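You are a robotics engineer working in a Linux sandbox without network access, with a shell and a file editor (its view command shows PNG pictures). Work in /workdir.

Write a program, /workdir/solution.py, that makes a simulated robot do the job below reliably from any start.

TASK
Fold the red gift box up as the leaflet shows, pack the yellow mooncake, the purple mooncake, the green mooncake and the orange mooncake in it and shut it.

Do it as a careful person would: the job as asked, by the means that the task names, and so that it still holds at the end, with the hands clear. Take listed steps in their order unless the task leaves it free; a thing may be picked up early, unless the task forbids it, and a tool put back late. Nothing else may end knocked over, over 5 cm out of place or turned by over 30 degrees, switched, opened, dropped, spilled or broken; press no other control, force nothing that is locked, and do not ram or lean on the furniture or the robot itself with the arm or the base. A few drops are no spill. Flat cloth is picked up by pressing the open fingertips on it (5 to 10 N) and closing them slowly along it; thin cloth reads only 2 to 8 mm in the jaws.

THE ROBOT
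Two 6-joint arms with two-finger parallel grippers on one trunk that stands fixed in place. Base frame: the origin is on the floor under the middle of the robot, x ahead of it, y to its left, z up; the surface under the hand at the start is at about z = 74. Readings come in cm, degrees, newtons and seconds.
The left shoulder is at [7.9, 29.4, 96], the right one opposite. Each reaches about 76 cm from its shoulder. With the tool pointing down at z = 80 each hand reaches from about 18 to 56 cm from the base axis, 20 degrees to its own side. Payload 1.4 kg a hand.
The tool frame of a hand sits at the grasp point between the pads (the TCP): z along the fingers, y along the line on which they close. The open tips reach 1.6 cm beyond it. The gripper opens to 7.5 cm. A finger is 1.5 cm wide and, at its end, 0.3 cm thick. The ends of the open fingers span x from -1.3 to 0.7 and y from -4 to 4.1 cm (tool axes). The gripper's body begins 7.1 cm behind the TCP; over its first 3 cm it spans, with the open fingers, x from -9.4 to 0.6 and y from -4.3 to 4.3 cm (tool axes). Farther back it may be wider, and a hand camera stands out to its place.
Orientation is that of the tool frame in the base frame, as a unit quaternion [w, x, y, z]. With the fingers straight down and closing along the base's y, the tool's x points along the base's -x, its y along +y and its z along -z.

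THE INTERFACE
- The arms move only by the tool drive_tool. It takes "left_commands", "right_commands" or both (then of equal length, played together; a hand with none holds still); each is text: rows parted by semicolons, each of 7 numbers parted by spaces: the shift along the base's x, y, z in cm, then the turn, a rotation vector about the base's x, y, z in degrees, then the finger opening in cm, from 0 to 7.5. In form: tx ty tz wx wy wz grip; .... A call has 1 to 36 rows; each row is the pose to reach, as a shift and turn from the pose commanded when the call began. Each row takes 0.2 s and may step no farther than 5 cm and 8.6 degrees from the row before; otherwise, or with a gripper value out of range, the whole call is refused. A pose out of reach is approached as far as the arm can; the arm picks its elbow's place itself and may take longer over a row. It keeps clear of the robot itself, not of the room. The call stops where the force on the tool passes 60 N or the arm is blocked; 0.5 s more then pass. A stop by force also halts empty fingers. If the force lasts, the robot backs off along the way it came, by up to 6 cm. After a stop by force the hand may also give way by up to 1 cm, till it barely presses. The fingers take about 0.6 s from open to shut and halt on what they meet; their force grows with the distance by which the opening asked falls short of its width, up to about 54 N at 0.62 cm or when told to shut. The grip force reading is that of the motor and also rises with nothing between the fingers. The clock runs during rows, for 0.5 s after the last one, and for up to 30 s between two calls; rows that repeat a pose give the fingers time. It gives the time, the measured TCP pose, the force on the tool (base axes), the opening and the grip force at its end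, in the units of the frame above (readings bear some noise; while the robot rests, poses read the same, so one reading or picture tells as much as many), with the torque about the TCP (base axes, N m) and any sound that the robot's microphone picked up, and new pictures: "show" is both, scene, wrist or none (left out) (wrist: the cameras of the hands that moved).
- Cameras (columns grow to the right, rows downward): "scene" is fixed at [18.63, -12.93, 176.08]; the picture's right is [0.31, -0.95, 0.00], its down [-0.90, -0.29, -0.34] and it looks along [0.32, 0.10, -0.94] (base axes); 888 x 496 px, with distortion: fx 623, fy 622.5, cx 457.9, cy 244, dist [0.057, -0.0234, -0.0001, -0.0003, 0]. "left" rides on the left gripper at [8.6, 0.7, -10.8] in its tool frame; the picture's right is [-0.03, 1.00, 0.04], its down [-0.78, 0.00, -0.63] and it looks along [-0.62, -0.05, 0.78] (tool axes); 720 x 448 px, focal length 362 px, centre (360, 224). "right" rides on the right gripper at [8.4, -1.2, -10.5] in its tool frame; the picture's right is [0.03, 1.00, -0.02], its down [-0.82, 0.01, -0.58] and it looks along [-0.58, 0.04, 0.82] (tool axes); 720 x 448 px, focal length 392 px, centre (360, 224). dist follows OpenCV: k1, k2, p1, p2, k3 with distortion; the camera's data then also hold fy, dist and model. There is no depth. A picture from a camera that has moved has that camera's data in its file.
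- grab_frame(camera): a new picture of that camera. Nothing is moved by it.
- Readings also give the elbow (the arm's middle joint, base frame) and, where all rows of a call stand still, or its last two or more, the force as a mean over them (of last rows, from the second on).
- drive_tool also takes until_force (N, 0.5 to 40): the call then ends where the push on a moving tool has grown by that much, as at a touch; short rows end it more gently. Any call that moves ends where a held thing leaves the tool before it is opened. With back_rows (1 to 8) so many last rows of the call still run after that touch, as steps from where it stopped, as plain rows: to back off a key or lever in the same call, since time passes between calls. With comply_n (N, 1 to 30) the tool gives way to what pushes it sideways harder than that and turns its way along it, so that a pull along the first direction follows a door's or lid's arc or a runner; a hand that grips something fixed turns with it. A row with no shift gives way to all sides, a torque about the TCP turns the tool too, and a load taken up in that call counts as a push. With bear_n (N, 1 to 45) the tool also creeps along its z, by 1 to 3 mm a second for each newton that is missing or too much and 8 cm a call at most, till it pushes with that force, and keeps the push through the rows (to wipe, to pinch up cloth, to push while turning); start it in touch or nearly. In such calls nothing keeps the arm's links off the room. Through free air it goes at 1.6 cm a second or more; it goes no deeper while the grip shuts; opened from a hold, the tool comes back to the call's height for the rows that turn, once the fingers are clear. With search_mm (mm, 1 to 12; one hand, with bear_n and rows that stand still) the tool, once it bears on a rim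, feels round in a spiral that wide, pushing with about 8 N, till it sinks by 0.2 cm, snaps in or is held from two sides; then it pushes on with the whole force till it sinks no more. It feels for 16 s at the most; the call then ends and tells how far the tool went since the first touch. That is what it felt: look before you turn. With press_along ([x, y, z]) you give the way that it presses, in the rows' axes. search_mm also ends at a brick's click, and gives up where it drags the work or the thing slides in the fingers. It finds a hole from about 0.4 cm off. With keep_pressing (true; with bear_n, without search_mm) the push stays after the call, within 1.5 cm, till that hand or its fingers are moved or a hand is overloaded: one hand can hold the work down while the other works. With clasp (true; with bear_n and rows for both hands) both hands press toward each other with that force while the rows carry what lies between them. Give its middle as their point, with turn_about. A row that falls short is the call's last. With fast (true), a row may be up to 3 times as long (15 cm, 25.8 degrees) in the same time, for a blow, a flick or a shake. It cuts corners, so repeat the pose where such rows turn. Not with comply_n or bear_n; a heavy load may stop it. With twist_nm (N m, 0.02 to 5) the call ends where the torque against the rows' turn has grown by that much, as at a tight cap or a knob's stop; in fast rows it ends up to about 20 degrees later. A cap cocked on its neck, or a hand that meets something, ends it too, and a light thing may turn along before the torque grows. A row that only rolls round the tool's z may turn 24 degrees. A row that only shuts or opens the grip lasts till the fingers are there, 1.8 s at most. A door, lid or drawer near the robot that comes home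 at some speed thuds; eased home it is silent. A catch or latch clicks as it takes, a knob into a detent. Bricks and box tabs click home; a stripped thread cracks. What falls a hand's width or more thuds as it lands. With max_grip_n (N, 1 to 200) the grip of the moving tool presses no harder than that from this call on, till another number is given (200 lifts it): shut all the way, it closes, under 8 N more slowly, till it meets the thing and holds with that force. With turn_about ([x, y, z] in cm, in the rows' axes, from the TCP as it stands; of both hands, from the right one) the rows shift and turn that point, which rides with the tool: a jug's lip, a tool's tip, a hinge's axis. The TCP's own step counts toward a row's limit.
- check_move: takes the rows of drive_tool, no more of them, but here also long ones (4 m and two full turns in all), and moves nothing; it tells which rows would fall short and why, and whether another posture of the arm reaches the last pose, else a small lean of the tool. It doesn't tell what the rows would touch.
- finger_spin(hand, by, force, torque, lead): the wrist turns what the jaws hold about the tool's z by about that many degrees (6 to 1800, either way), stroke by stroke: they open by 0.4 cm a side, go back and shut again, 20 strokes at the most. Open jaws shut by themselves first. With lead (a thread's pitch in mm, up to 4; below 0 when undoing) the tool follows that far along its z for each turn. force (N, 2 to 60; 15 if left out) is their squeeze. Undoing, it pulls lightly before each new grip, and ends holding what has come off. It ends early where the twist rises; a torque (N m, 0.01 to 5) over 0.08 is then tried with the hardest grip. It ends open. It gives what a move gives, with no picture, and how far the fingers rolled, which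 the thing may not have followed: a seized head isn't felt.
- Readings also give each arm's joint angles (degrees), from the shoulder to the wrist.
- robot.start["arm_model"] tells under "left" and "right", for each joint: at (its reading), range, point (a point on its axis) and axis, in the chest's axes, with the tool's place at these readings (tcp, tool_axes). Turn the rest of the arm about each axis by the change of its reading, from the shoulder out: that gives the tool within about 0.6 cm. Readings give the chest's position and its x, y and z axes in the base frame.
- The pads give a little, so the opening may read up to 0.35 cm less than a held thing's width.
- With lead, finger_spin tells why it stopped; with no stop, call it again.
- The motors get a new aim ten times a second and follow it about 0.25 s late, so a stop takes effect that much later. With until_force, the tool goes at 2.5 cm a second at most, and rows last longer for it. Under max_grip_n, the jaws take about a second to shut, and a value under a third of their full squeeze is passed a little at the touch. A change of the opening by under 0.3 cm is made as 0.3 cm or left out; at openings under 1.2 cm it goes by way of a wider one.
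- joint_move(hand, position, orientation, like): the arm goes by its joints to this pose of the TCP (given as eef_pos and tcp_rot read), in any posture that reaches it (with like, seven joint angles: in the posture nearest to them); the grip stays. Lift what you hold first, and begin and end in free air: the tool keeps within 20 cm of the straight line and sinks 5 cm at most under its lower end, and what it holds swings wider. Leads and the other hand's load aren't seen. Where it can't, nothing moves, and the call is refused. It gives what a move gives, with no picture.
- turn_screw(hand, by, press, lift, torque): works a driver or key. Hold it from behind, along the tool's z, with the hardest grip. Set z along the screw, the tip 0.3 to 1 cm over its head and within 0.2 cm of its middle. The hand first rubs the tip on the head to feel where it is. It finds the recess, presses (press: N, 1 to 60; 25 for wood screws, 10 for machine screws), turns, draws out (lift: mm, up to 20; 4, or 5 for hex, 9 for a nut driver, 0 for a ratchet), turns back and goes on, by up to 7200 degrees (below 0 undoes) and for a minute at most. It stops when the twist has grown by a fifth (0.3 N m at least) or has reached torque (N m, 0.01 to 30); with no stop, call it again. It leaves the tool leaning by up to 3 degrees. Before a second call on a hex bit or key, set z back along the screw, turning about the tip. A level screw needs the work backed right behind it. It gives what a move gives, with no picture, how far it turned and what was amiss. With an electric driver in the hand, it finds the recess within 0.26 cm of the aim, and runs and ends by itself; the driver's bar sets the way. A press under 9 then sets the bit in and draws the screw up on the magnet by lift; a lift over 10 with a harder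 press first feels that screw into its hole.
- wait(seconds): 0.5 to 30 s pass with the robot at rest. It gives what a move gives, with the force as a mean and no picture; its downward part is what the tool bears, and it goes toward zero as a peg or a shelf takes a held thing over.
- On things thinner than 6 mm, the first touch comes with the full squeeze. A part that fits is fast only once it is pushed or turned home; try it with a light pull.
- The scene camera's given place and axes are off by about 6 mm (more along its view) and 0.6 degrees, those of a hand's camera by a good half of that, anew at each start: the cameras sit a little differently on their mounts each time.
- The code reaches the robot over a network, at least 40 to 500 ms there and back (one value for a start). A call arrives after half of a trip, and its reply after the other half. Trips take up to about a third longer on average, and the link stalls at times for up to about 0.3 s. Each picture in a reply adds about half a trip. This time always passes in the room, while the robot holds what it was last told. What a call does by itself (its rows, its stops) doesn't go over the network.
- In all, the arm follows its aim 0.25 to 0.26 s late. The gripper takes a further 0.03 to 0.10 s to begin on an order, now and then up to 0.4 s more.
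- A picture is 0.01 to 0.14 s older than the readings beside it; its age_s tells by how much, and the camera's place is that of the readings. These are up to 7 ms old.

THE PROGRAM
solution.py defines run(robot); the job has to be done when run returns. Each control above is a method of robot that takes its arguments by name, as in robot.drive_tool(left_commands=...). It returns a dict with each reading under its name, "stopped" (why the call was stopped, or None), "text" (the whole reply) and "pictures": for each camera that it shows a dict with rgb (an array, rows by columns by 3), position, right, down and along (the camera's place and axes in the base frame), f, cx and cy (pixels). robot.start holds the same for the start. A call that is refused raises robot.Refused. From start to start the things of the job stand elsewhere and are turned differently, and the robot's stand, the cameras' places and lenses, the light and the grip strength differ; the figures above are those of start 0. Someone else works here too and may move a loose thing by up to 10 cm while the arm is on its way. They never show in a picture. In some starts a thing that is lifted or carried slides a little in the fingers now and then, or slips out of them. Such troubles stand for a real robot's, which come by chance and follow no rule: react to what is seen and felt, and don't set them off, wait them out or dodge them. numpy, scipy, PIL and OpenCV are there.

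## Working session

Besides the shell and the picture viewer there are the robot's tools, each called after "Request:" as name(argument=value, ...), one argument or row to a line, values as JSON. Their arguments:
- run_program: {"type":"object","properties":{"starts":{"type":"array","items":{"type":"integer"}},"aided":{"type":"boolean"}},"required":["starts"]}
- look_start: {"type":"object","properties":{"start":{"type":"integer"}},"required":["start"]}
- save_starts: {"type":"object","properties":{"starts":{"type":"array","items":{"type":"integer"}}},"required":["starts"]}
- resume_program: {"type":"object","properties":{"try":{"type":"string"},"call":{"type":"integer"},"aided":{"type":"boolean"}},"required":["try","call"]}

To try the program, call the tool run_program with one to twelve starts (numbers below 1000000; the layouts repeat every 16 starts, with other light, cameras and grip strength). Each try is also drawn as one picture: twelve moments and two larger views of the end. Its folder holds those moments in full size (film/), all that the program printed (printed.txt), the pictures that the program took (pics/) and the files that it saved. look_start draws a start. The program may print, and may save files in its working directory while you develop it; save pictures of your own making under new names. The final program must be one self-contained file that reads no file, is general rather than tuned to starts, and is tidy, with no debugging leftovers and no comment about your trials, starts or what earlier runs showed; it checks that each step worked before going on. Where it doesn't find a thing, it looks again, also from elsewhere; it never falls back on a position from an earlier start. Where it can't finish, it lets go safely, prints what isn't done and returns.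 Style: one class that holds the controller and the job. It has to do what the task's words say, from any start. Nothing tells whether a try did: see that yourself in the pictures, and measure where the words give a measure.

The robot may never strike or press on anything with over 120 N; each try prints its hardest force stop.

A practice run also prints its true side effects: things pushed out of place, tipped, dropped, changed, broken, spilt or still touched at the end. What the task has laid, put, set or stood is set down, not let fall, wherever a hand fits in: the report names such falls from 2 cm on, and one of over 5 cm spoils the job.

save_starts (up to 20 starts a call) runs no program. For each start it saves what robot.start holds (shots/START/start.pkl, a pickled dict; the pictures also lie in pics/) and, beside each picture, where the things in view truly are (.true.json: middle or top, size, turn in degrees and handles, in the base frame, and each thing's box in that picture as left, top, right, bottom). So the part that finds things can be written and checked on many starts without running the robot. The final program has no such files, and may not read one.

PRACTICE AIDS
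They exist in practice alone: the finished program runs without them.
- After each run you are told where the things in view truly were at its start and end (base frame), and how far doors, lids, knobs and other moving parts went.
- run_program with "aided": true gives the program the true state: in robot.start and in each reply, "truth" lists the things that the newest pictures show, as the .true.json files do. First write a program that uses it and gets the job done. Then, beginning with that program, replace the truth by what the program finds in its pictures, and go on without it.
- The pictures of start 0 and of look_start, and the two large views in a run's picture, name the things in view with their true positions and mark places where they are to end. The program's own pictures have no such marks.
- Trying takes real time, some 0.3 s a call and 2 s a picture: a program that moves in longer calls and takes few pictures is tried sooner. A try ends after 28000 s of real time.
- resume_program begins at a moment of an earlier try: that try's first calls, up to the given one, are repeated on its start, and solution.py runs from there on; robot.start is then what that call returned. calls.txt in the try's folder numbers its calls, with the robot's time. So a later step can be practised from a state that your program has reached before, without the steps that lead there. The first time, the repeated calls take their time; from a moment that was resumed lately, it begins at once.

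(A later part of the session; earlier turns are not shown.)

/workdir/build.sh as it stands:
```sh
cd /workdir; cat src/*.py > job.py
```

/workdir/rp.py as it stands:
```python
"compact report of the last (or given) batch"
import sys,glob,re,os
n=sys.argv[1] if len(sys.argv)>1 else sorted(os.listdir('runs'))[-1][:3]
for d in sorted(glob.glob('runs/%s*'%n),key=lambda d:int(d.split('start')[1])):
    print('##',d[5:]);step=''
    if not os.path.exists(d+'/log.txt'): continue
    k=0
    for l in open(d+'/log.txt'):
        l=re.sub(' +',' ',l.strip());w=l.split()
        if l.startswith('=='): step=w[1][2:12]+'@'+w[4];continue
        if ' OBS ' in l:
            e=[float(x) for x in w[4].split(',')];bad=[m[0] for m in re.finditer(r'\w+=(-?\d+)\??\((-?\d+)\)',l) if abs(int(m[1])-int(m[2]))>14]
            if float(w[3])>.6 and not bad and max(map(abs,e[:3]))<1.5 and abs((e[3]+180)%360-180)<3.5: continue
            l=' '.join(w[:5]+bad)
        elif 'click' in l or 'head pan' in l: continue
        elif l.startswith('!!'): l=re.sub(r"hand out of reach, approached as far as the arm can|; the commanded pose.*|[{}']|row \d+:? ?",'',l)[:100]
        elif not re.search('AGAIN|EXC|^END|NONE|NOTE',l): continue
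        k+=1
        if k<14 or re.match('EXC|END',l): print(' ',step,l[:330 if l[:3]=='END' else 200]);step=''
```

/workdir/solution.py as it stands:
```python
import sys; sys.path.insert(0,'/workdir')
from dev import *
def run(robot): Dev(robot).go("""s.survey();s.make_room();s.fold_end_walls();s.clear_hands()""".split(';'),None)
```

Request:
run_program(
  starts=[200,216,232,209,225,208,205,213],
  aided=true,
)

```text
start 200: the program ran to its end; ended at 845 s after 455 calls; force stops 0; side effects: none; picture: runs/161_start200/film.png
truly, at the start (base frame, cm): red gift box middle [23.3, -22.5, 73.8], turned -130.0 degrees; yellow mooncake middle [29.8, 1.9, 74.9], turned -100.0 degrees; red gift box inside top [23.6, -22.7, 74.0], turned -130.0 degrees; green mooncake middle [49.8, -13.6, 74.9], turned 99.0 degrees; orange mooncake middle [4.3, -59.7, 74.9], turned 1.0 degrees; red gift box right lid wing middle [30.7, -43.3, 73.8], turned to 0.0 degrees (shut 90.0, open 0.0); red gift box right back ear middle [22.5, -38.0, 73.8], turned to 0.0 degrees (shut 90.0, open 0.0); red gift box lid middle [37.7, -34.7, 73.8], turned to -0.0 degrees (shut 90.0, open 0.0); red gift box left front ear middle [24.1, -7.0, 73.8], turned to -0.0 degrees (shut 90.0, open 0.0); red gift box tuck flap middle [44.6, -40.6, 73.8], turned to -0.0 degrees (shut 90.0, open 0.0); red gift box left outer wall middle [31.7, -12.6, 73.8], turned to 0.0 degrees (shut 90.0, open 0.0); red gift box left wall top middle [33.9, -9.9, 73.8], turned to 0.0 degrees (shut 90.0, open 0.0); red gift box back wall middle [30.6, -28.7, 73.8], turned to -0.0 degrees (shut 90.0, open 0.0); red gift box left inner wall middle [36.2, -7.3, 73.8], turned to 0.0 degrees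 (shut 90.0, open 0.0); leaflet middle [54.4, -49.0, 86.9], turned -127.0 degrees; red gift box front wall middle [16.0, -16.3, 73.8], turned to 0.0 degrees (shut 90.0, open 0.0)
truly, at the end (base frame, cm): red gift box middle [42.7, 2.1, 73.8], turned -86.0 degrees; yellow mooncake middle [26.9, -66.1, 74.9], turned 120.0 degrees; red gift box inside top [43.1, 2.1, 74.0], turned -86.0 degrees; purple mooncake middle [17.2, -71.5, 74.9], turned -169.0 degrees; green mooncake middle [5.2, -71.4, 74.9], turned -2.0 degrees; orange mooncake middle [4.3, -59.7, 74.9], turned 1.0 degrees; red gift box left front ear middle [34.9, 13.9, 76.8], turned to -1.4 degrees (shut 90.0, open 0.0); red gift box right inner wall middle [44.0, -17.3, 75.4], turned to 30.1 degrees (shut 90.0, open 0.0); leaflet middle [55.5, -50.0, 86.9], turned -130.0 degrees; red gift box right front ear middle [36.6, -10.7, 76.8], turned to -1.2 degrees (shut 90.0, open 0.0); red gift box left outer wall middle [41.8, 15.0, 73.9], turned to 0.7 degrees (shut 90.0, open 0.0); red gift box right wall top middle [43.8, -14.4, 73.8], turned to 1.1 degrees (shut 90.0, open 0.0); red gift box left back ear middle [50.0, 15.0, 76.2], turned to -0.0 degrees (shut 90.0, open 0.0); red gift box left lid wing middle [56.0, 14.1, 83.8], turned to 0.0 degrees (shut 90.0, open 0.0); red gift box right outer wall middle [43.6, -10.9, 73.8], turned to 0.0 degrees (shut 90.0, open 0.0); red gift box right back ear middle [51.7, -9.7, 76.3], turned to 1.2 degrees (shut 90.0, open 0.0)
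truly, parts that move: red gift box right lid wing turns from 90 (shut) to 0 (open) degrees: 0 at the start, 0 to 53.3 on the way, 27.8 at the end; red gift box right back ear turns from 90 (shut) to 0 (open) degrees: 0 at the start, 0 to 1.5 on the way, 1.2 at the end; red gift box lid turns from 90 (shut) to 0 (open) degrees: -0 at the start, -4 to 2.5 on the way, -0.3 at the end; red gift box left front ear turns from 90 (shut) to 0 (open) degrees: -0 at the start, -3.5 to 0.1 on the way, -1.4 at the end; red gift box tuck flap turns from 90 (shut) to 0 (open) degrees: -0 at the start, -0 to 0.1 on the way, 0.1 at the end; red gift box left outer wall turns from 90 (shut) to 0 (open) degrees: 0 at the start, -0.1 to 2.4 on the way, 0.7 at the end; red gift box left wall top turns from 90 (shut) to 0 (open) degrees: 0 at the start, 0 to 2.8 on the way, 0.8 at the end; red gift box back wall turns from 90 (shut) to 0 (open) degrees: -0 at the start, -0 to 111.6 on the way, 52.4 at the end

start 216: the program ran to its end; ended at 783 s after 397 calls; force stops 0; side effects: none; picture: runs/161_start216/film.png
truly, at the start (base frame, cm): red gift box middle [23.3, -22.5, 73.8], turned -130.0 degrees; yellow mooncake middle [29.8, 1.9, 74.9], turned -100.0 degrees; red gift box inside top [23.6, -22.7, 74.0], turned -130.0 degrees; purple mooncake middle [9.1, -51.0, 74.9], turned -94.0 degrees; green mooncake middle [49.8, -13.6, 74.9], turned 99.0 degrees; orange mooncake middle [4.3, -59.7, 74.9], turned 1.0 degrees; red gift box right lid wing middle [30.7, -43.3, 73.8], turned to 0.0 degrees (shut 90.0, open 0.0); red gift box left front ear middle [24.1, -7.0, 73.8], turned to -0.0 degrees (shut 90.0, open 0.0); red gift box left wall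 top middle [33.9, -9.9, 73.8], turned to 0.0 degrees (shut 90.0, open 0.0); red gift box left outer wall middle [31.7, -12.6, 73.8], turned to 0.0 degrees (shut 90.0, open 0.0); red gift box lid middle [37.7, -34.7, 73.8], turned to -0.0 degrees (shut 90.0, open 0.0); red gift box left inner wall middle [36.2, -7.3, 73.8], turned to 0.0 degrees (shut 90.0, open 0.0); red gift box right back ear middle [22.5, -38.0, 73.8], turned to 0.0 degrees (shut 90.0, open 0.0); red gift box tuck flap middle [44.6, -40.6, 73.8], turned to -0.0 degrees (shut 90.0, open 0.0); red gift box back wall middle [30.6, -28.7, 73.8], turned to -0.0 degrees (shut 90.0, open 0.0); leaflet middle [54.4, -49.0, 86.9], turned -127.0 degrees
truly, at the end (base frame, cm): red gift box middle [41.8, 3.1, 73.8], turned -86.0 degrees; yellow mooncake middle [27.1, -66.5, 74.9], turned 121.0 degrees; red gift box inside top [42.2, 3.1, 74.0], turned -86.0 degrees; purple mooncake middle [14.4, -70.0, 74.9], turned -169.0 degrees; green mooncake middle [-7.1, -62.6, 74.9], turned -22.0 degrees; orange mooncake middle [4.3, -59.7, 74.9], turned 1.0 degrees; red gift box left front ear middle [34.0, 14.9, 76.8], turned to -1.5 degrees (shut 90.0, open 0.0); leaflet middle [54.4, -49.1, 86.9], turned -127.0 degrees; red gift box right inner wall middle [43.2, -16.4, 75.2], turned to 24.9 degrees (shut 90.0, open 0.0); red gift box left outer wall middle [40.9, 16.1, 73.9], turned to 0.7 degrees (shut 90.0, open 0.0); red gift box right front ear middle [35.8, -9.7, 76.8], turned to -1.3 degrees (shut 90.0, open 0.0); red gift box left back ear middle [49.3, 16.0, 76.2], turned to 0.0 degrees (shut 90.0, open 0.0); red gift box left lid wing middle [55.5, 15.2, 83.6], turned to 0.0 degrees (shut 90.0,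 open 0.0); red gift box right wall top middle [43.0, -13.3, 73.8], turned to 2.0 degrees (shut 90.0, open 0.0); red gift box right outer wall middle [42.8, -9.9, 73.8], turned to 0.0 degrees (shut 90.0, open 0.0); red gift box right back ear middle [51.0, -8.6, 76.2], turned to 0.8 degrees (shut 90.0, open 0.0)
truly, parts that move: red gift box right lid wing turns from 90 (shut) to 0 (open) degrees: 0 at the start, 0 to 50 on the way, 26 at the end; red gift box left front ear turns from 90 (shut) to 0 (open) degrees: -0 at the start, -2.8 to 0.4 on the way, -1.5 at the end; red gift box left wall top turns from 90 (shut) to 0 (open) degrees: 0 at the start, 0 to 4.4 on the way, 0.9 at the end; red gift box left outer wall turns from 90 (shut) to 0 (open) degrees: 0 at the start, -0.1 to 3 on the way, 0.7 at the end; red gift box lid turns from 90 (shut) to 0 (open) degrees: -0 at the start, -5.2 to 3.2 on the way, -0.4 at the end; red gift box left inner wall turns from 90 (shut) to 0 (open) degrees: 0 at the start, 0 to 52 on the way, 26.3 at the end; red gift box right back ear turns from 90 (shut) to 0 (open) degrees: 0 at the start, 0 to 0.8 on the way, 0.8 at the end; red gift box tuck flap turns from 90 (shut) to 0 (open) degrees: -0 at the start, -0 to 0.2 on the way, 0.2 at the end

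start 232: the program ran to its end; ended at 736 s after 391 calls; force stops 0; side effects: none; picture: runs/161_start232/film.png
truly, at the start (base frame, cm): red gift box middle [23.3, -22.5, 73.8], turned -130.0 degrees; yellow mooncake middle [29.8, 1.9, 74.9], turned -100.0 degrees; red gift box inside top [23.6, -22.7, 74.0], turned -130.0 degrees; purple mooncake middle [9.1, -51.0, 74.9], turned -94.0 degrees; green mooncake middle [49.8, -13.6, 74.9], turned 99.0 degrees; orange mooncake middle [4.3, -59.7, 74.9], turned 1.0 degrees; red gift box left front ear middle [24.1, -7.0, 73.8], turned to -0.0 degrees (shut 90.0, open 0.0); red gift box left wall top middle [33.9, -9.9, 73.8], turned to 0.0 degrees (shut 90.0, open 0.0); red gift box left inner wall middle [36.2, -7.3, 73.8], turned to 0.0 degrees (shut 90.0, open 0.0); red gift box left outer wall middle [31.7, -12.6, 73.8], turned to 0.0 degrees (shut 90.0, open 0.0); red gift box front wall middle [16.0, -16.3, 73.8], turned to 0.0 degrees (shut 90.0, open 0.0); red gift box right lid wing middle [30.7, -43.3, 73.8], turned to 0.0 degrees (shut 90.0, open 0.0); red gift box left back ear middle [38.5, -19.1, 73.8], turned to 0.0 degrees (shut 90.0, open 0.0); red gift box right back ear middle [22.5, -38.0, 73.8], turned to 0.0 degrees (shut 90.0, open 0.0); red gift box right inner wall middle [10.4, -37.7, 73.8], turned to 0.0 degrees (shut 90.0, open 0.0); red gift box back wall middle [30.6, -28.7, 73.8], turned to -0.0 degrees (shut 90.0, open 0.0)
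truly, at the end (base frame, cm): red gift box middle [41.7, 6.2, 73.8], turned -86.0 degrees; yellow mooncake middle [9.2, -70.8, 74.9], turned 94.0 degrees; red gift box inside top [42.1, 6.3, 74.0], turned -86.0 degrees; purple mooncake middle [22.6, -67.7, 74.9], turned -157.0 degrees; green mooncake middle [-5.9, -65.2, 74.9], turned -18.0 degrees; orange mooncake middle [4.3, -59.7, 74.9], turned 1.0 degrees; red gift box left inner wall middle [40.2, 25.7, 75.3], turned to 25.5 degrees (shut 90.0, open 0.0); red gift box left front ear middle [33.8, 18.0, 76.8], turned to -1.3 degrees (shut 90.0, open 0.0); red gift box left wall top middle [40.4, 22.7, 73.9], turned to 1.0 degrees (shut 90.0, open 0.0); red gift box left outer wall middle [40.7, 19.2, 73.9], turned to 0.7 degrees (shut 90.0, open 0.0); leaflet middle [54.5, -49.0, 86.9], turned -127.0 degrees; red gift box left back ear middle [49.1, 19.2, 76.1], turned to 0.1 degrees (shut 90.0, open 0.0); red gift box left lid wing middle [55.4, 18.3, 83.5], turned to 0.0 degrees (shut 90.0, open 0.0); red gift box right inner wall middle [43.1, -13.3, 75.3], turned to 26.4 degrees (shut 90.0, open 0.0); red gift box right front ear middle [35.6, -6.6, 76.8], turned to -1.3 degrees (shut 90.0, open 0.0); red gift box right wall top middle [42.9, -10.2, 73.8], turned to 1.1 degrees (shut 90.0, open 0.0)
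truly, parts that move: red gift box left front ear turns from 90 (shut) to 0 (open) degrees: -0 at the start, -2.7 to 0.2 on the way, -1.3 at the end; red gift box left wall top turns from 90 (shut) to 0 (open) degrees: 0 at the start, 0 to 5.8 on the way, 1 at the end; red gift box left inner wall turns from 90 (shut) to 0 (open) degrees: 0 at the start, 0 to 50.4 on the way, 25.5 at the end; red gift box left outer wall turns from 90 (shut) to 0 (open) degrees: 0 at the start, -0.1 to 2.9 on the way, 0.7 at the end; red gift box front wall turns from 90 (shut) to 0 (open) degrees: 0 at the start, -1.4 to 136 on the way, 80.3 at the end; red gift box right lid wing turns from 90 (shut) to 0 (open) degrees: 0 at the start, 0 to 54.4 on the way, 28.5 at the end; red gift box left back ear turns from 90 (shut) to 0 (open) degrees: 0 at the start, 0 to 0.1 on the way, 0.1 at the end; red gift box right back ear turns from 90 (shut) to 0 (open) degrees: 0 at the start, 0 to 1.4 on the way, 1.3 at the end

start 209: the program ran to its end; ended at 860 s after 495 calls; force stops 0; side effects: none; picture: runs/161_start209/film.png
truly, at the start (base frame, cm): red gift box middle [30.5, -1.2, 73.3], turned -144.0 degrees; yellow mooncake middle [48.1, -42.2, 74.3], turned -24.0 degrees; red gift box inside top [30.7, -1.5, 73.5], turned -144.0 degrees; purple mooncake middle [36.5, 33.5, 74.3], turned 79.0 degrees; green mooncake middle [40.3, -34.8, 74.3], turned 64.0 degrees; orange mooncake middle [59.5, 36.4, 74.3], turned -41.0 degrees; red gift box left front ear middle [34.9, 13.7, 73.3], turned to -0.0 degrees (shut 90.0, open 0.0); red gift box front wall middle [24.9, 6.5, 73.3], turned to 0.0 degrees (shut 90.0, open 0.0); red gift box left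 outer wall middle [41.0, 6.5, 73.3], turned to 0.0 degrees (shut 90.0, open 0.0); red gift box left wall top middle [43.8, 8.6, 73.3], turned to 0.0 degrees (shut 90.0, open 0.0); red gift box left inner wall middle [46.6, 10.6, 73.3], turned to 0.0 degrees (shut 90.0, open 0.0); red gift box right back ear middle [26.1, -16.1, 73.3], turned to 0.0 degrees (shut 90.0, open 0.0); red gift box right lid wing middle [32.9, -23.1, 73.3], turned to 0.0 degrees (shut 90.0, open 0.0); red gift box left back ear middle [46.0, -1.5, 73.3], turned to 0.0 degrees (shut 90.0, open 0.0); red gift box right front ear middle [15.0, -0.9, 73.3], turned to -0.0 degrees (shut 90.0, open 0.0); red gift box back wall middle [36.2, -8.9, 73.3], turned to -0.0 degrees (shut 90.0, open 0.0)
truly, at the end (base frame, cm): red gift box middle [41.4, 6.6, 73.3], turned -92.0 degrees; yellow mooncake middle [48.1, -42.2, 74.3], turned -24.0 degrees; red gift box inside top [41.8, 6.6, 73.5], turned -92.0 degrees; purple mooncake middle [56.4, 41.4, 74.3], turned 104.0 degrees; green mooncake middle [42.9, -51.6, 74.3], turned -32.0 degrees; orange mooncake middle [45.3, 44.8, 74.3], turned -70.0 degrees; red gift box left front ear middle [35.0, 19.3, 76.3], turned to -1.2 degrees (shut 90.0, open 0.0); red gift box left inner wall middle [42.2, 26.2, 74.8], turned to 26.2 degrees (shut 90.0, open 0.0); red gift box left wall top middle [42.1, 23.1, 73.4], turned to 0.9 degrees (shut 90.0, open 0.0); red gift box left outer wall middle [42.0, 19.6, 73.4], turned to 0.2 degrees (shut 90.0, open 0.0); red gift box left lid wing middle [55.6, 16.8, 83.7], turned to 27.8 degrees (shut 90.0, open 0.0); red gift box right inner wall middle [40.6, -12.9, 74.9], turned to 26.4 degrees (shut 90.0, open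 0.0); red gift box left back ear middle [50.2, 18.6, 75.7], turned to 0.8 degrees (shut 90.0, open 0.0); red gift box front wall middle [34.6, 6.9, 76.4], turned to 81.1 degrees (shut 90.0, open 0.0); red gift box right wall top middle [40.8, -9.9, 73.4], turned to 1.1 degrees (shut 90.0, open 0.0); red gift box right front ear middle [34.0, -5.4, 76.3], turned to -1.3 degrees (shut 90.0, open 0.0)
truly, parts that move: red gift box left front ear turns from 90 (shut) to 0 (open) degrees: -0 at the start, -4 to 1.3 on the way, -1.2 at the end; red gift box front wall turns from 90 (shut) to 0 (open) degrees: 0 at the start, -1.5 to 137.5 on the way, 81.1 at the end; red gift box left outer wall turns from 90 (shut) to 0 (open) degrees: 0 at the start, -0.1 to 3.3 on the way, 0.2 at the end; red gift box left wall top turns from 90 (shut) to 0 (open) degrees: 0 at the start, 0 to 3.7 on the way, 0.9 at the end; red gift box left inner wall turns from 90 (shut) to 0 (open) degrees: 0 at the start, -0.2 to 51.9 on the way, 26.2 at the end; red gift box right back ear turns from 90 (shut) to 0 (open) degrees: 0 at the start, 0 to 0.5 on the way, 0.5 at the end; red gift box right lid wing turns from 90 (shut) to 0 (open) degrees: 0 at the start, -0.4 to 0.7 on the way, -0.4 at the end; red gift box left back ear turns from 90 (shut) to 0 (open) degrees: 0 at the start, 0 to 0.9 on the way, 0.8 at the end

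start 225: the program ran to its end; ended at 594 s after 329 calls; force stops 0; side effects: none; picture: runs/161_start225/film.png
truly, at the start (base frame, cm): red gift box middle [30.5, -1.2, 73.3], turned -144.0 degrees; yellow mooncake middle [48.1, -42.2, 74.3], turned -24.0 degrees; red gift box inside top [30.7, -1.5, 73.5], turned -144.0 degrees; purple mooncake middle [36.5, 33.5, 74.3], turned 79.0 degrees; green mooncake middle [40.3, -34.8, 74.3], turned 64.0 degrees; orange mooncake middle [59.5, 36.4, 74.3], turned -41.0 degrees; red gift box left front ear middle [34.9, 13.7, 73.3], turned to -0.0 degrees (shut 90.0, open 0.0); red gift box lid middle [41.7, -16.5, 73.3], turned to -0.0 degrees (shut 90.0, open 0.0); red gift box back wall middle [36.2, -8.9, 73.3], turned to -0.0 degrees (shut 90.0, open 0.0); red gift box front wall middle [24.9, 6.5, 73.3], turned to 0.0 degrees (shut 90.0, open 0.0); red gift box right lid wing middle [32.9, -23.1, 73.3], turned to 0.0 degrees (shut 90.0, open 0.0); red gift box left outer wall middle [41.0, 6.5, 73.3], turned to 0.0 degrees (shut 90.0, open 0.0); red gift box right back ear middle [26.1, -16.1, 73.3], turned to 0.0 degrees (shut 90.0, open 0.0); red gift box left wall top middle [43.8, 8.6, 73.3], turned to 0.0 degrees (shut 90.0, open 0.0); red gift box tuck flap middle [47.0, -23.7, 73.3], turned to -0.0 degrees (shut 90.0, open 0.0); red gift box left inner wall middle [46.6, 10.6, 73.3], turned to 0.0 degrees (shut 90.0, open 0.0)
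truly, at the end (base frame, cm): red gift box middle [41.4, 1.3, 73.3], turned -86.0 degrees; yellow mooncake middle [48.1, -42.2, 74.3], turned -24.0 degrees; red gift box inside top [41.8, 1.4, 73.5], turned -86.0 degrees; purple mooncake middle [46.4, 39.6, 74.3], turned 104.0 degrees; green mooncake middle [41.4, -52.6, 74.3], turned -33.0 degrees; orange mooncake middle [59.5, 36.4, 74.3], turned -41.0 degrees; red gift box left inner wall middle [40.1, 20.8, 75.0], turned to 28.1 degrees (shut 90.0, open 0.0); red gift box right inner wall middle [42.8, -18.2, 74.8], turned to 26.4 degrees (shut 90.0, open 0.0); red gift box left front ear middle [33.7, 13.2, 76.3], turned to -1.2 degrees (shut 90.0, open 0.0); red gift box left wall top middle [40.3, 17.8, 73.4], turned to 1.0 degrees (shut 90.0, open 0.0); red gift box right front ear middle [35.3, -11.5, 76.3], turned to -1.2 degrees (shut 90.0, open 0.0); red gift box left outer wall middle [40.6, 14.3, 73.4], turned to 0.6 degrees (shut 90.0, open 0.0); red gift box right wall top middle [42.6, -15.1, 73.4], turned to 1.2 degrees (shut 90.0, open 0.0); red gift box left lid wing middle [54.4, 13.3, 83.7], turned to 0.0 degrees (shut 90.0, open 0.0); red gift box left back ear middle [48.7, 14.2, 75.8], turned to 0.0 degrees (shut 90.0, open 0.0); red gift box right outer wall middle [42.3, -11.6, 73.3], turned to 0.1 degrees (shut 90.0, open 0.0)
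truly, parts that move: red gift box left front ear turns from 90 (shut) to 0 (open) degrees: -0 at the start, -3.5 to 0.5 on the way, -1.2 at the end; red gift box lid turns from 90 (shut) to 0 (open) degrees: -0 at the start, -4.1 to 2.5 on the way, -0.4 at the end; red gift box back wall turns from 90 (shut) to 0 (open) degrees: -0 at the start, -0.4 to 116.2 on the way, 54.8 at the end; red gift box front wall turns from 90 (shut) to 0 (open) degrees: 0 at the start, -0.8 to 137 on the way, 80.6 at the end; red gift box right lid wing turns from 90 (shut) to 0 (open) degrees: 0 at the start, 0 to 49.7 on the way, 25.7 at the end; red gift box left outer wall turns from 90 (shut) to 0 (open) degrees: 0 at the start, -0.1 to 2.1 on the way, 0.6 at the end; red gift box right back ear turns from 90 (shut) to 0 (open) degrees: 0 at the start, 0 to 1.5 on the way, 1.3 at the end; red gift box left wall top turns from 90 (shut) to 0 (open) degrees: 0 at the start, -0.2 to 2.3 on the way, 1 at the end

start 208: the program ran to its end; ended at 589 s after 305 calls; force stops 0; side effects: none; picture: runs/161_start208/film.png
truly, at the start (base frame, cm): red gift box middle [41.1, 4.8, 74.2], turned -88.0 degrees; yellow mooncake middle [48.2, 31.4, 75.2], turned -49.0 degrees; red gift box inside top [41.5, 4.8, 74.3], turned -88.0 degrees; purple mooncake middle [59.1, -26.0, 75.2], turned -62.0 degrees; green mooncake middle [50.6, 41.9, 75.2], turned 158.0 degrees; orange mooncake middle [30.7, -20.9, 75.2], turned 83.0 degrees; red gift box right front ear middle [32.0, -7.8, 74.2], turned to -0.0 degrees (shut 90.0, open 0.0); red gift box right outer wall middle [41.5, -8.2, 74.2], turned to 0.0 degrees (shut 90.0, open 0.0); red gift box right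 wall top middle [41.6, -11.7, 74.2], turned to 0.0 degrees (shut 90.0, open 0.0); red gift box right inner wall middle [41.7, -15.1, 74.2], turned to 0.0 degrees (shut 90.0, open 0.0); red gift box front wall middle [31.6, 4.5, 74.2], turned to 0.0 degrees (shut 90.0, open 0.0); red gift box left front ear middle [31.3, 16.9, 74.2], turned to -0.0 degrees (shut 90.0, open 0.0); red gift box left outer wall middle [40.7, 17.8, 74.2], turned to 0.0 degrees (shut 90.0, open 0.0); red gift box right back ear middle [50.9, -7.3, 74.2], turned to 0.0 degrees (shut 90.0, open 0.0); red gift box left wall top middle [40.6, 21.3, 74.2], turned to 0.0 degrees (shut 90.0, open 0.0); red gift box left inner wall middle [40.5, 24.7, 74.2], turned to 0.0 degrees (shut 90.0, open 0.0)
truly, at the end (base frame, cm): red gift box middle [42.0, 1.9, 74.2], turned -93.0 degrees; yellow mooncake middle [42.8, 50.2, 75.2], turned -61.0 degrees; red gift box inside top [42.4, 1.9, 74.3], turned -93.0 degrees; purple mooncake middle [46.4, -41.4, 75.2], turned -107.0 degrees; green mooncake middle [50.6, 41.9, 75.2], turned 158.0 degrees; orange mooncake middle [56.3, -35.7, 75.2], turned -7.0 degrees; red gift box left front ear middle [35.8, 14.7, 77.2], turned to -1.3 degrees (shut 90.0, open 0.0); red gift box right inner wall middle [40.8, -17.6, 75.8], turned to 26.7 degrees (shut 90.0, open 0.0); red gift box left inner wall middle [43.2, 21.8, 74.2], turned to 0.0 degrees (shut 90.0, open 0.0); red gift box left wall top middle [43.0, 18.4, 74.2], turned to 0.0 degrees (shut 90.0, open 0.0); red gift box right front ear middle [34.3, -10.0, 77.2], turned to -1.3 degrees (shut 90.0, open 0.0); red gift box right wall top middle [41.0, -14.5, 74.3], turned to 1.2 degrees (shut 90.0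, open 0.0); red gift box left outer wall middle [42.8, 14.9, 74.2], turned to 0.0 degrees (shut 90.0, open 0.0); red gift box right outer wall middle [41.2, -11.0, 74.2], turned to 0.6 degrees (shut 90.0, open 0.0); red gift box left lid wing middle [55.8, 11.8, 85.0], turned to 31.4 degrees (shut 90.0, open 0.0); red gift box left back ear middle [51.0, 13.8, 76.6], turned to 0.5 degrees (shut 90.0, open 0.0)
truly, parts that move: red gift box right front ear turns from 90 (shut) to 0 (open) degrees: -0 at the start, -2.9 to 0.4 on the way, -1.3 at the end; red gift box right outer wall turns from 90 (shut) to 0 (open) degrees: 0 at the start, -0.1 to 2 on the way, 0.6 at the end; red gift box right wall top turns from 90 (shut) to 0 (open) degrees: 0 at the start, -0.1 to 3.3 on the way, 1.2 at the end; red gift box right inner wall turns from 90 (shut) to 0 (open) degrees: 0 at the start, 0 to 52 on the way, 26.7 at the end; red gift box front wall turns from 90 (shut) to 0 (open) degrees: 0 at the start, -1 to 136.1 on the way, 80.5 at the end; red gift box left front ear turns from 90 (shut) to 0 (open) degrees: -0 at the start, -2.1 to 0.1 on the way, -1.3 at the end; red gift box left outer wall turns from 90 (shut) to 0 (open) degrees: 0 at the start, 0 to 1.1 on the way, 0 at the end; red gift box right back ear turns from 90 (shut) to 0 (open) degrees: 0 at the start, 0 to 0 on the way, -0 at the end

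start 205: the program ran to its end; ended at 537 s after 301 calls; force stops 0; side effects: none; picture: runs/161_start205/film.png
truly, at the start (base frame, cm): red gift box middle [31.5, 10.6, 75.1], turned -76.0 degrees; yellow mooncake middle [36.3, -15.9, 76.2], turned 18.0 degrees; red gift box inside top [31.9, 10.7, 75.2], turned -76.0 degrees; purple mooncake middle [47.4, 48.1, 76.2], turned 107.0 degrees; green mooncake middle [48.5, -11.9, 76.2], turned 15.0 degrees; orange mooncake middle [40.7, 34.5, 76.2], turned 62.0 degrees; red gift box right front ear middle [25.3, -3.6, 75.1], turned to -0.0 degrees (shut 90.0, open 0.0); red gift box right outer wall middle [34.6, -2.0, 75.1], turned to 0.0 degrees (shut 90.0, open 0.0); red gift box right wall top middle [35.5, -5.4, 75.1], turned to 0.0 degrees (shut 90.0, open 0.0); red gift box left inner wall middle [26.8, 30.0, 75.1], turned to 0.0 degrees (shut 90.0, open 0.0); red gift box front wall middle [22.3, 8.4, 75.1], turned to 0.0 degrees (shut 90.0, open 0.0); red gift box left back ear middle [37.7, 24.9, 75.1], turned to 0.0 degrees (shut 90.0, open 0.0); red gift box left wall top middle [27.6, 26.6, 75.1], turned to 0.0 degrees (shut 90.0, open 0.0); red gift box right inner wall middle [36.3, -8.7, 75.1], turned to 0.0 degrees (shut 90.0, open 0.0); red gift box left outer wall middle [28.4, 23.3, 75.1], turned to 0.0 degrees (shut 90.0, open 0.0); red gift box left lid wing middle [47.4, 25.9, 75.1], turned to 0.0 degrees (shut 90.0, open 0.0)
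truly, at the end (base frame, cm): red gift box middle [42.0, -2.3, 75.1], turned -87.0 degrees; yellow mooncake middle [47.3, -34.2, 76.2], turned -7.0 degrees; red gift box inside top [42.4, -2.3, 75.2], turned -87.0 degrees; purple mooncake middle [47.4, 48.1, 76.2], turned 107.0 degrees; green mooncake middle [37.8, -39.3, 76.2], turned -18.0 degrees; orange mooncake middle [38.7, 56.6, 76.2], turned 40.0 degrees; red gift box right front ear middle [35.7, -15.1, 78.0], turned to -1.4 degrees (shut 90.0, open 0.0); red gift box right inner wall middle [43.2, -22.2, 75.1], turned to -0.0 degrees (shut 90.0, open 0.0); red gift box left inner wall middle [40.8, 17.1, 76.7], turned to 28.9 degrees (shut 90.0, open 0.0); red gift box right wall top middle [43.0, -18.8, 75.1], turned to -0.0 degrees (shut 90.0, open 0.0); red gift box left wall top middle [41.0, 14.1, 75.2], turned to 1.2 degrees (shut 90.0, open 0.0); red gift box left front ear middle [34.2, 9.6, 78.0], turned to -1.3 degrees (shut 90.0, open 0.0); red gift box right outer wall middle [42.7, -15.3, 75.1], turned to 0.0 degrees (shut 90.0, open 0.0); red gift box left outer wall middle [41.2, 10.7, 75.1], turned to 0.6 degrees (shut 90.0, open 0.0); red gift box right back ear middle [51.0, -14.2, 77.4], turned to 0.7 degrees (shut 90.0, open 0.0); red gift box right lid wing middle [56.3, -12.4, 85.4], turned to 21.2 degrees (shut 90.0, open 0.0)
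truly, parts that move: red gift box right front ear turns from 90 (shut) to 0 (open) degrees: -0 at the start, -1.4 to 0.1 on the way, -1.4 at the end; red gift box right outer wall turns from 90 (shut) to 0 (open) degrees: 0 at the start, -0.2 to 1.2 on the way, 0 at the end; red gift box right wall top turns from 90 (shut) to 0 (open) degrees: 0 at the start, 0 to 0 on the way, -0 at the end; red gift box left inner wall turns from 90 (shut) to 0 (open) degrees: 0 at the start, 0 to 55.2 on the way, 28.9 at the end; red gift box front wall turns from 90 (shut) to 0 (open) degrees: 0 at the start, -1.2 to 135.4 on the way, 79.8 at the end; red gift box left back ear turns from 90 (shut) to 0 (open) degrees: 0 at the start, 0 to 0 on the way, 0 at the end; red gift box left wall top turns from 90 (shut) to 0 (open) degrees: 0 at the start, -0.1 to 3 on the way, 1.2 at the end; red gift box right inner wall turns from 90 (shut) to 0 (open) degrees: 0 at the start, 0 to 0 on the way, -0 at the end

start 213: the program ran to its end; ended at 528 s after 295 calls; force stops 0; side effects: none; picture: runs/161_start213/film.png
truly, at the start (base frame, cm): red gift box middle [32.4, -5.8, 75.0], turned -108.0 degrees; yellow mooncake middle [38.5, 33.1, 76.0], turned -167.0 degrees; red gift box inside top [32.7, -5.9, 75.1], turned -108.0 degrees; purple mooncake middle [34.0, -49.9, 76.0], turned 70.0 degrees; green mooncake middle [47.4, -32.9, 76.0], turned -75.0 degrees; orange mooncake middle [50.1, 15.8, 76.0], turned 141.0 degrees; red gift box right wall top middle [27.2, -21.5, 75.0], turned to 0.0 degrees (shut 90.0, open 0.0); red gift box right inner wall middle [26.2, -24.7, 75.0], turned to 0.0 degrees (shut 90.0, open 0.0); red gift box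 right back ear middle [37.5, -20.5, 75.0], turned to 0.0 degrees (shut 90.0, open 0.0); red gift box right outer wall middle [28.3, -18.2, 75.0], turned to 0.0 degrees (shut 90.0, open 0.0); red gift box right front ear middle [19.6, -14.6, 75.0], turned to -0.0 degrees (shut 90.0, open 0.0); red gift box right lid wing middle [47.1, -22.2, 75.0], turned to 0.0 degrees (shut 90.0, open 0.0); red gift box back wall middle [41.5, -8.8, 75.0], turned to -0.0 degrees (shut 90.0, open 0.0); red gift box lid middle [50.4, -11.7, 75.0], turned to -0.0 degrees (shut 90.0, open 0.0); red gift box front wall middle [23.3, -2.9, 75.0], turned to 0.0 degrees (shut 90.0, open 0.0); red gift box left inner wall middle [38.5, 13.1, 75.0], turned to 0.0 degrees (shut 90.0, open 0.0)
truly, at the end (base frame, cm): red gift box middle [42.4, 0.1, 75.0], turned -93.0 degrees; yellow mooncake middle [38.5, 33.1, 76.0], turned -167.0 degrees; red gift box inside top [42.8, 0.0, 75.1], turned -93.0 degrees; purple mooncake middle [34.0, -49.9, 76.0], turned 70.0 degrees; green mooncake middle [46.4, -44.6, 76.0], turned -110.0 degrees; orange mooncake middle [49.0, 40.5, 76.0], turned 105.0 degrees; red gift box right inner wall middle [41.2, -19.5, 76.5], turned to 24.8 degrees (shut 90.0, open 0.0); red gift box left inner wall middle [43.6, 19.9, 75.0], turned to -0.0 degrees (shut 90.0, open 0.0); red gift box left front ear middle [36.2, 12.8, 77.9], turned to -1.3 degrees (shut 90.0, open 0.0); red gift box right front ear middle [34.7, -11.9, 77.9], turned to -1.3 degrees (shut 90.0, open 0.0); red gift box right wall top middle [41.4, -16.4, 75.1], turned to 1.1 degrees (shut 90.0, open 0.0); red gift box left wall top middle [43.4, 16.5, 75.0], turned to -0.0 degrees (shut 90.0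, open 0.0); red gift box right outer wall middle [41.6, -12.9, 75.0], turned to 0.7 degrees (shut 90.0, open 0.0); red gift box left outer wall middle [43.2, 13.0, 75.0], turned to 0.0 degrees (shut 90.0, open 0.0); red gift box right back ear middle [49.9, -12.8, 77.3], turned to 0.1 degrees (shut 90.0, open 0.0); red gift box right lid wing middle [56.0, -11.8, 84.9], turned to 0.0 degrees (shut 90.0, open 0.0)
truly, parts that move: red gift box right wall top turns from 90 (shut) to 0 (open) degrees: 0 at the start, 0 to 5.1 on the way, 1.1 at the end; red gift box right inner wall turns from 90 (shut) to 0 (open) degrees: 0 at the start, -0.1 to 49.1 on the way, 24.8 at the end; red gift box right back ear turns from 90 (shut) to 0 (open) degrees: 0 at the start, 0 to 0.1 on the way, 0.1 at the end; red gift box right outer wall turns from 90 (shut) to 0 (open) degrees: 0 at the start, -0.1 to 2 on the way, 0.7 at the end; red gift box right front ear turns from 90 (shut) to 0 (open) degrees: -0 at the start, -2.7 to 0.3 on the way, -1.3 at the end; red gift box right lid wing turns from 90 (shut) to 0 (open) degrees: 0 at the start, 0 to 0 on the way, 0 at the end; red gift box back wall turns from 90 (shut) to 0 (open) degrees: -0 at the start, -0.1 to 109.8 on the way, 51.8 at the end; red gift box lid turns from 90 (shut) to 0 (open) degrees: -0 at the start, -3.8 to 3.7 on the way, -0.5 at the end
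```

```bash
cd /workdir; python3 rp.py | grep -v "MEAS.*NONE\|stops so far\|held thing left" | cut -c1-250 | head -70; python3 t57.py "$(ls runs | tail -1 | cut -c1-3)_*" 2>&1 | cut -c1-220
```

```text
## 161_start200
  survey()@0 16 OBS r 0.60 -0.3,-0.1,0.4,-1.0
  fold_end_w@175 !! left : "(the arm would meet the robots body; short by 0.8 cm and 0.0 degrees)"
   !! left : "(the arm would meet the robots body; short by 1.9 cm and 0.0 degrees)"
   !! left : "(the arm would meet the robots body; short by 3.1 cm and 0.0 degrees)"
   -- fold the right lid wing 265 AGAIN1
   -- fold the right lid wing 298 AGAIN2
  clear_hand@451 END 455 t845 box(42.7 2.1 73.8 4 t0) yel(26.9 -66.1 74.9 120 t0) gre(5.2 -71.4 74.9 -2 t0) ora(4.3 -59.7 74.9 1 t0) rlw=28 bw=52 liw=28 fw=81 riw=30 pur(17.2 -71.5 74.9 -169 t0)
## 161_start205
  clear_hand@297 END 301 t536 box(42.0 -2.3 75.1 3 t0) yel(47.3 -34.2 76.2 -7 t0) pur(47.4 48.1 76.2 107 t0) gre(37.8 -39.3 76.2 -18 t0) ora(38.7 56.6 76.2 40 t0) liw=29 fw=80 bw=51 rlw=21
## 161_start208
  clear_hand@301 END 305 t588 box(42.0 1.9 74.2 -3 t0) yel(42.8 50.2 75.2 -61 t0) pur(46.4 -41.4 75.2 -107 t0) gre(50.6 41.9 75.2 158 t0) ora(56.3 -35.7 75.2 -7 t0) riw=27 fw=80 bw=53 llw=31
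## 161_start209
  fold_end_w@167 -- fold the left lid wing 254 AGAIN1
   -- fold the left lid wing 290 AGAIN2
   -- fold the left lid wing 328 AGAIN3
  clear_hand@491 END 495 t859 box(41.4 6.6 73.3 -2 t0) yel(48.1 -42.2 74.3 -24 t0) pur(56.4 41.4 74.3 104 t0) gre(42.9 -51.6 74.3 -32 t0) ora(45.3 44.8 74.3 -70 t0) fw=81 liw=26 bw=50 riw=26 llw=28
## 161_start213
  clear_hand@291 END 295 t528 box(42.4 0.1 75.0 -3 t0) yel(38.5 33.1 76.0 -167 t0) pur(34.0 -49.9 76.0 70 t0) gre(46.4 -44.6 76.0 -110 t0) ora(49.0 40.5 76.0 105 t0) riw=25 bw=52 fw=80 llw=30
## 161_start216
  survey()@0 3 OBS l 0.56 0.1,0.0,0.0,-0.8
   14 OBS r 0.55 0.1,-0.1,0.1,-0.9
  fold_end_w@163 !! left : "(the arm would meet the robots body; short by 1.0 cm and 0.0 degrees)"
   !! left : "(the arm would meet the robots body; short by 2.4 cm and 0.0 degrees)"
   -- fold the right lid wing 250 AGAIN1
  clear_hand@393 END 397 t783 box(41.8 3.1 73.8 4 t0) yel(27.1 -66.5 74.9 121 t0) pur(14.4 -70.0 74.9 -169 t0) gre(-7.1 -62.6 74.9 -22 t0) ora(4.3 -59.7 74.9 1 t0) rlw=26 liw=26 bw=50 fw=80 riw=25
## 161_start225
  clear_hand@325 END 329 t593 box(41.4 1.3 73.3 4 t0) yel(48.1 -42.2 74.3 -24 t0) pur(46.4 39.6 74.3 104 t0) gre(41.4 -52.6 74.3 -33 t0) ora(59.5 36.4 74.3 -41 t0) bw=55 fw=81 rlw=26 liw=28 riw=26
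## 161_start232
  survey()@0 3 OBS l 0.54 0.3,-0.5,0.2,-1.2
   5 OBS l 0.57 0.3,-0.5,0.1,-1.2
   7 OBS l 0.59 0.3,-0.4,0.1,-1.2
   24 OBS s 0.58 -0.4,-0.5,0.4,-1.0
  fold_end_w@147 !! left : "(the arm would meet the robots body; short by 0.9 cm and 0.0 degrees)"
   -- fold the right lid wing 235 AGAIN1
  clear_hand@387 END 391 t735 box(41.7 6.2 73.8 4 t0) yel(9.2 -70.8 74.9 94 t0) pur(22.6 -67.7 74.9 -157 t0) gre(-5.9 -65.2 74.9 -18 t0) ora(4.3 -59.7 74.9 1 t0) liw=26 fw=80 rlw=28 riw=26 bw=50
161_200 r -- -4.8/-7 -5.7/2 -5.6/2 -5.4/2 -5.3/2 -4.7/4 -3.9/7 *-3.7/6 *-3.5/7 -3.5/7 -3.3/9 -3.1/9 *-3.1/10 -2.8/10 -2.5/10 -1.8/10 *-1.5/10 *-1.5/10 -0.6/9 *-0.5/9 -0.2/9 -0.1/9 *0.4/8
161_200 r -- -5.2/-5 -5.8/4 -5.7/5 -5.5/5 -5.3/5 -4.5/6 *-4.0/7 -3.9/7 *-3.4/7 -3.2/7 -2.8/11 *-2.7/11 -2.4/12 *-2.5/11 -2.3/12 -2.1/13 -1.1/13 *-1.1/12 -0.3/13 *-0.0/13 -0.0/12
161_200 r 53 -5.3/-4 -5.4/5 -5.4/5 -5.2/6 -5.1/6 -4.3/7 *-3.8/7 *-3.5/7 -3.4/7 -3.2/8 *-3.0/8 -2.9/8 -2.5/10 -2.3/11 *-2.3/11 -2.1/12 -0.8/12 *-0.7/12 *-0.6/12 -0.4/11 0.0/11 0.2/12
161_205 r 20 -6.0/-5 -5.6/1 -5.3/2 -5.2/2 -4.7/7 -4.4/8 *-4.0/8 -4.0/9 -2.1/10 *-1.8/9 *-1.6/11 *-1.5/11 -1.5/11 -1.7/7 *-1.4/11 -1.1/11 -0.9/11 -0.9/11 -0.5/11 0.6/11 0.6/11
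161_208 l 59 -4.9/-5 -5.6/2 -5.6/2 -5.4/2 -5.3/3 -4.4/5 *-4.0/5 -4.0/6 -2.6/10 *-2.4/10 *-2.4/9 -2.4/9 *-2.4/9 -2.2/10 -2.0/11 -1.6/11 -1.6/11 -1.5/11 0.0/10 0.0/10 0.1/10
161_209 l -- -4.8/-7 -4.8/4 -4.8/5 -4.7/5 -4.7/5 -4.0/5 *-3.3/6 *-2.8/7 *-2.4/7 *-2.4/7 -2.5/7 -2.3/7 -2.3/7 -1.9/7 -1.5/7 *-1.6/7 -1.3/7 -1.1/7 -0.0/7 *0.4/6 *0.4/6
161_209 l -- -5.1/-7 -5.5/3 -5.5/4 -5.5/4 -5.0/4 -4.1/6 *-3.6/6 *-3.1/6 *-2.8/6 -2.7/6 -2.6/7 -2.0/7 *-2.0/7 -1.8/7 -1.5/7 *-1.5/7 -1.3/7 -1.2/7 -0.5/7 *-0.4/7 -0.4/7 -0.3/7 0.3/6 *0.4/6
161_209 l 4 -4.9/-7 -5.4/4 -5.3/4 -5.3/4 -5.0/5 -4.3/5 *-3.8/6 *-3.5/6 -3.5/6 -2.4/7 *-2.1/7 *-2.2/7 -2.1/8 -1.8/7 -1.4/7 *-1.5/7 -1.3/8 *-1.1/8 -0.5/7 *-0.4/7 -0.3/7 -0.0/7 *0.1/7
161_209 l 53 -5.4/-7 -5.0/4 -4.9/5 -4.9/4 -4.7/5 *-4.3/5 -4.0/6 -3.4/6 *-2.8/7 *-2.4/7 *-2.4/7 -2.2/7 -2.0/7 -1.6/7 *-1.8/7 -1.5/7 -1.3/7 -1.0/7 0.1/7 *0.4/6 0.3/7
161_213 l 56 -6.4/-8 -5.9/1 -5.9/1 -5.8/3 -5.4/6 -4.5/8 *-4.1/8 -4.1/8 -2.9/10 *-2.4/10 *-2.4/10 *-2.3/10 -2.4/7 -2.1/10 -1.9/10 -1.5/10 -1.5/10 -1.3/10 -0.5/10 -0.3/10 0.0/10 0.1/10
161_216 r -- -5.0/-8 -5.5/2 -5.4/2 -5.3/3 -4.9/3 -4.3/4 *-3.9/4 *-3.6/4 -3.6/4 -3.4/7 -3.2/8 *-3.1/9 -2.9/9 -2.6/9 -2.3/10 *-2.3/10 -1.8/10 -0.3/9 *-0.2/9 *-0.2/9 -0.2/9
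161_216 r 50 -4.8/-4 -5.8/5 -5.8/5 -5.7/5 -5.2/6 -4.5/7 *-4.1/6 -4.0/7 -3.0/8 *-2.7/9 *-2.8/8 -2.7/9 -2.4/12 -2.4/12 -2.0/13 *-1.8/13 -1.2/14 *-1.2/13 -1.0/11 *-1.1/10 -0.9/13 -0.2/13 -0.2/13
161_225 r 49 -4.4/-7 -4.8/-1 -4.5/-1 *-4.4/-1 -4.3/-1 -3.7/0 *-3.3/0 -3.1/1 *-2.8/2 -2.8/2 -1.9/6 *-1.8/6 -1.5/7 *-1.5/6 -1.4/7 -1.1/7 -0.9/7 -0.9/7 0.1/7 0.1/7
161_232 r 4 -4.4/-7 -5.6/1 -5.6/1 -5.4/2 -5.0/2 -4.2/3 *-3.7/4 *-3.3/3 -3.3/3 -2.8/6 *-2.7/6 -2.4/9 *-2.4/9 -2.2/9 -2.0/9 -1.7/9 -1.4/9 *-1.0/9 -0.6/9 *-0.5/9 -0.3/9 0.1/9 0.7/9
161_232 r 54 -4.3/-5 -5.7/3 -5.6/3 -5.5/3 -4.9/4 -4.5/4 *-4.0/5 -3.9/5 *-3.4/5 -2.5/7 *-2.4/7 *-2.3/7 -2.2/7 -2.0/10 -1.7/11 -1.4/11 *-1.4/11 -1.4/12 0.1/11 0.2/11 0.2/11
```

```bash
cd /workdir && sh build.sh && cp job.py solution.py && wc -l solution.py && cp -r src src_161 2>/dev/null; python3 -c "import ast;ast.parse(open('solution.py').read());print('ok')"; df -h . | tail -1
```

```text
2145 solution.py
ok
/dev/vda        252G  7.5G   74G  10% /
```

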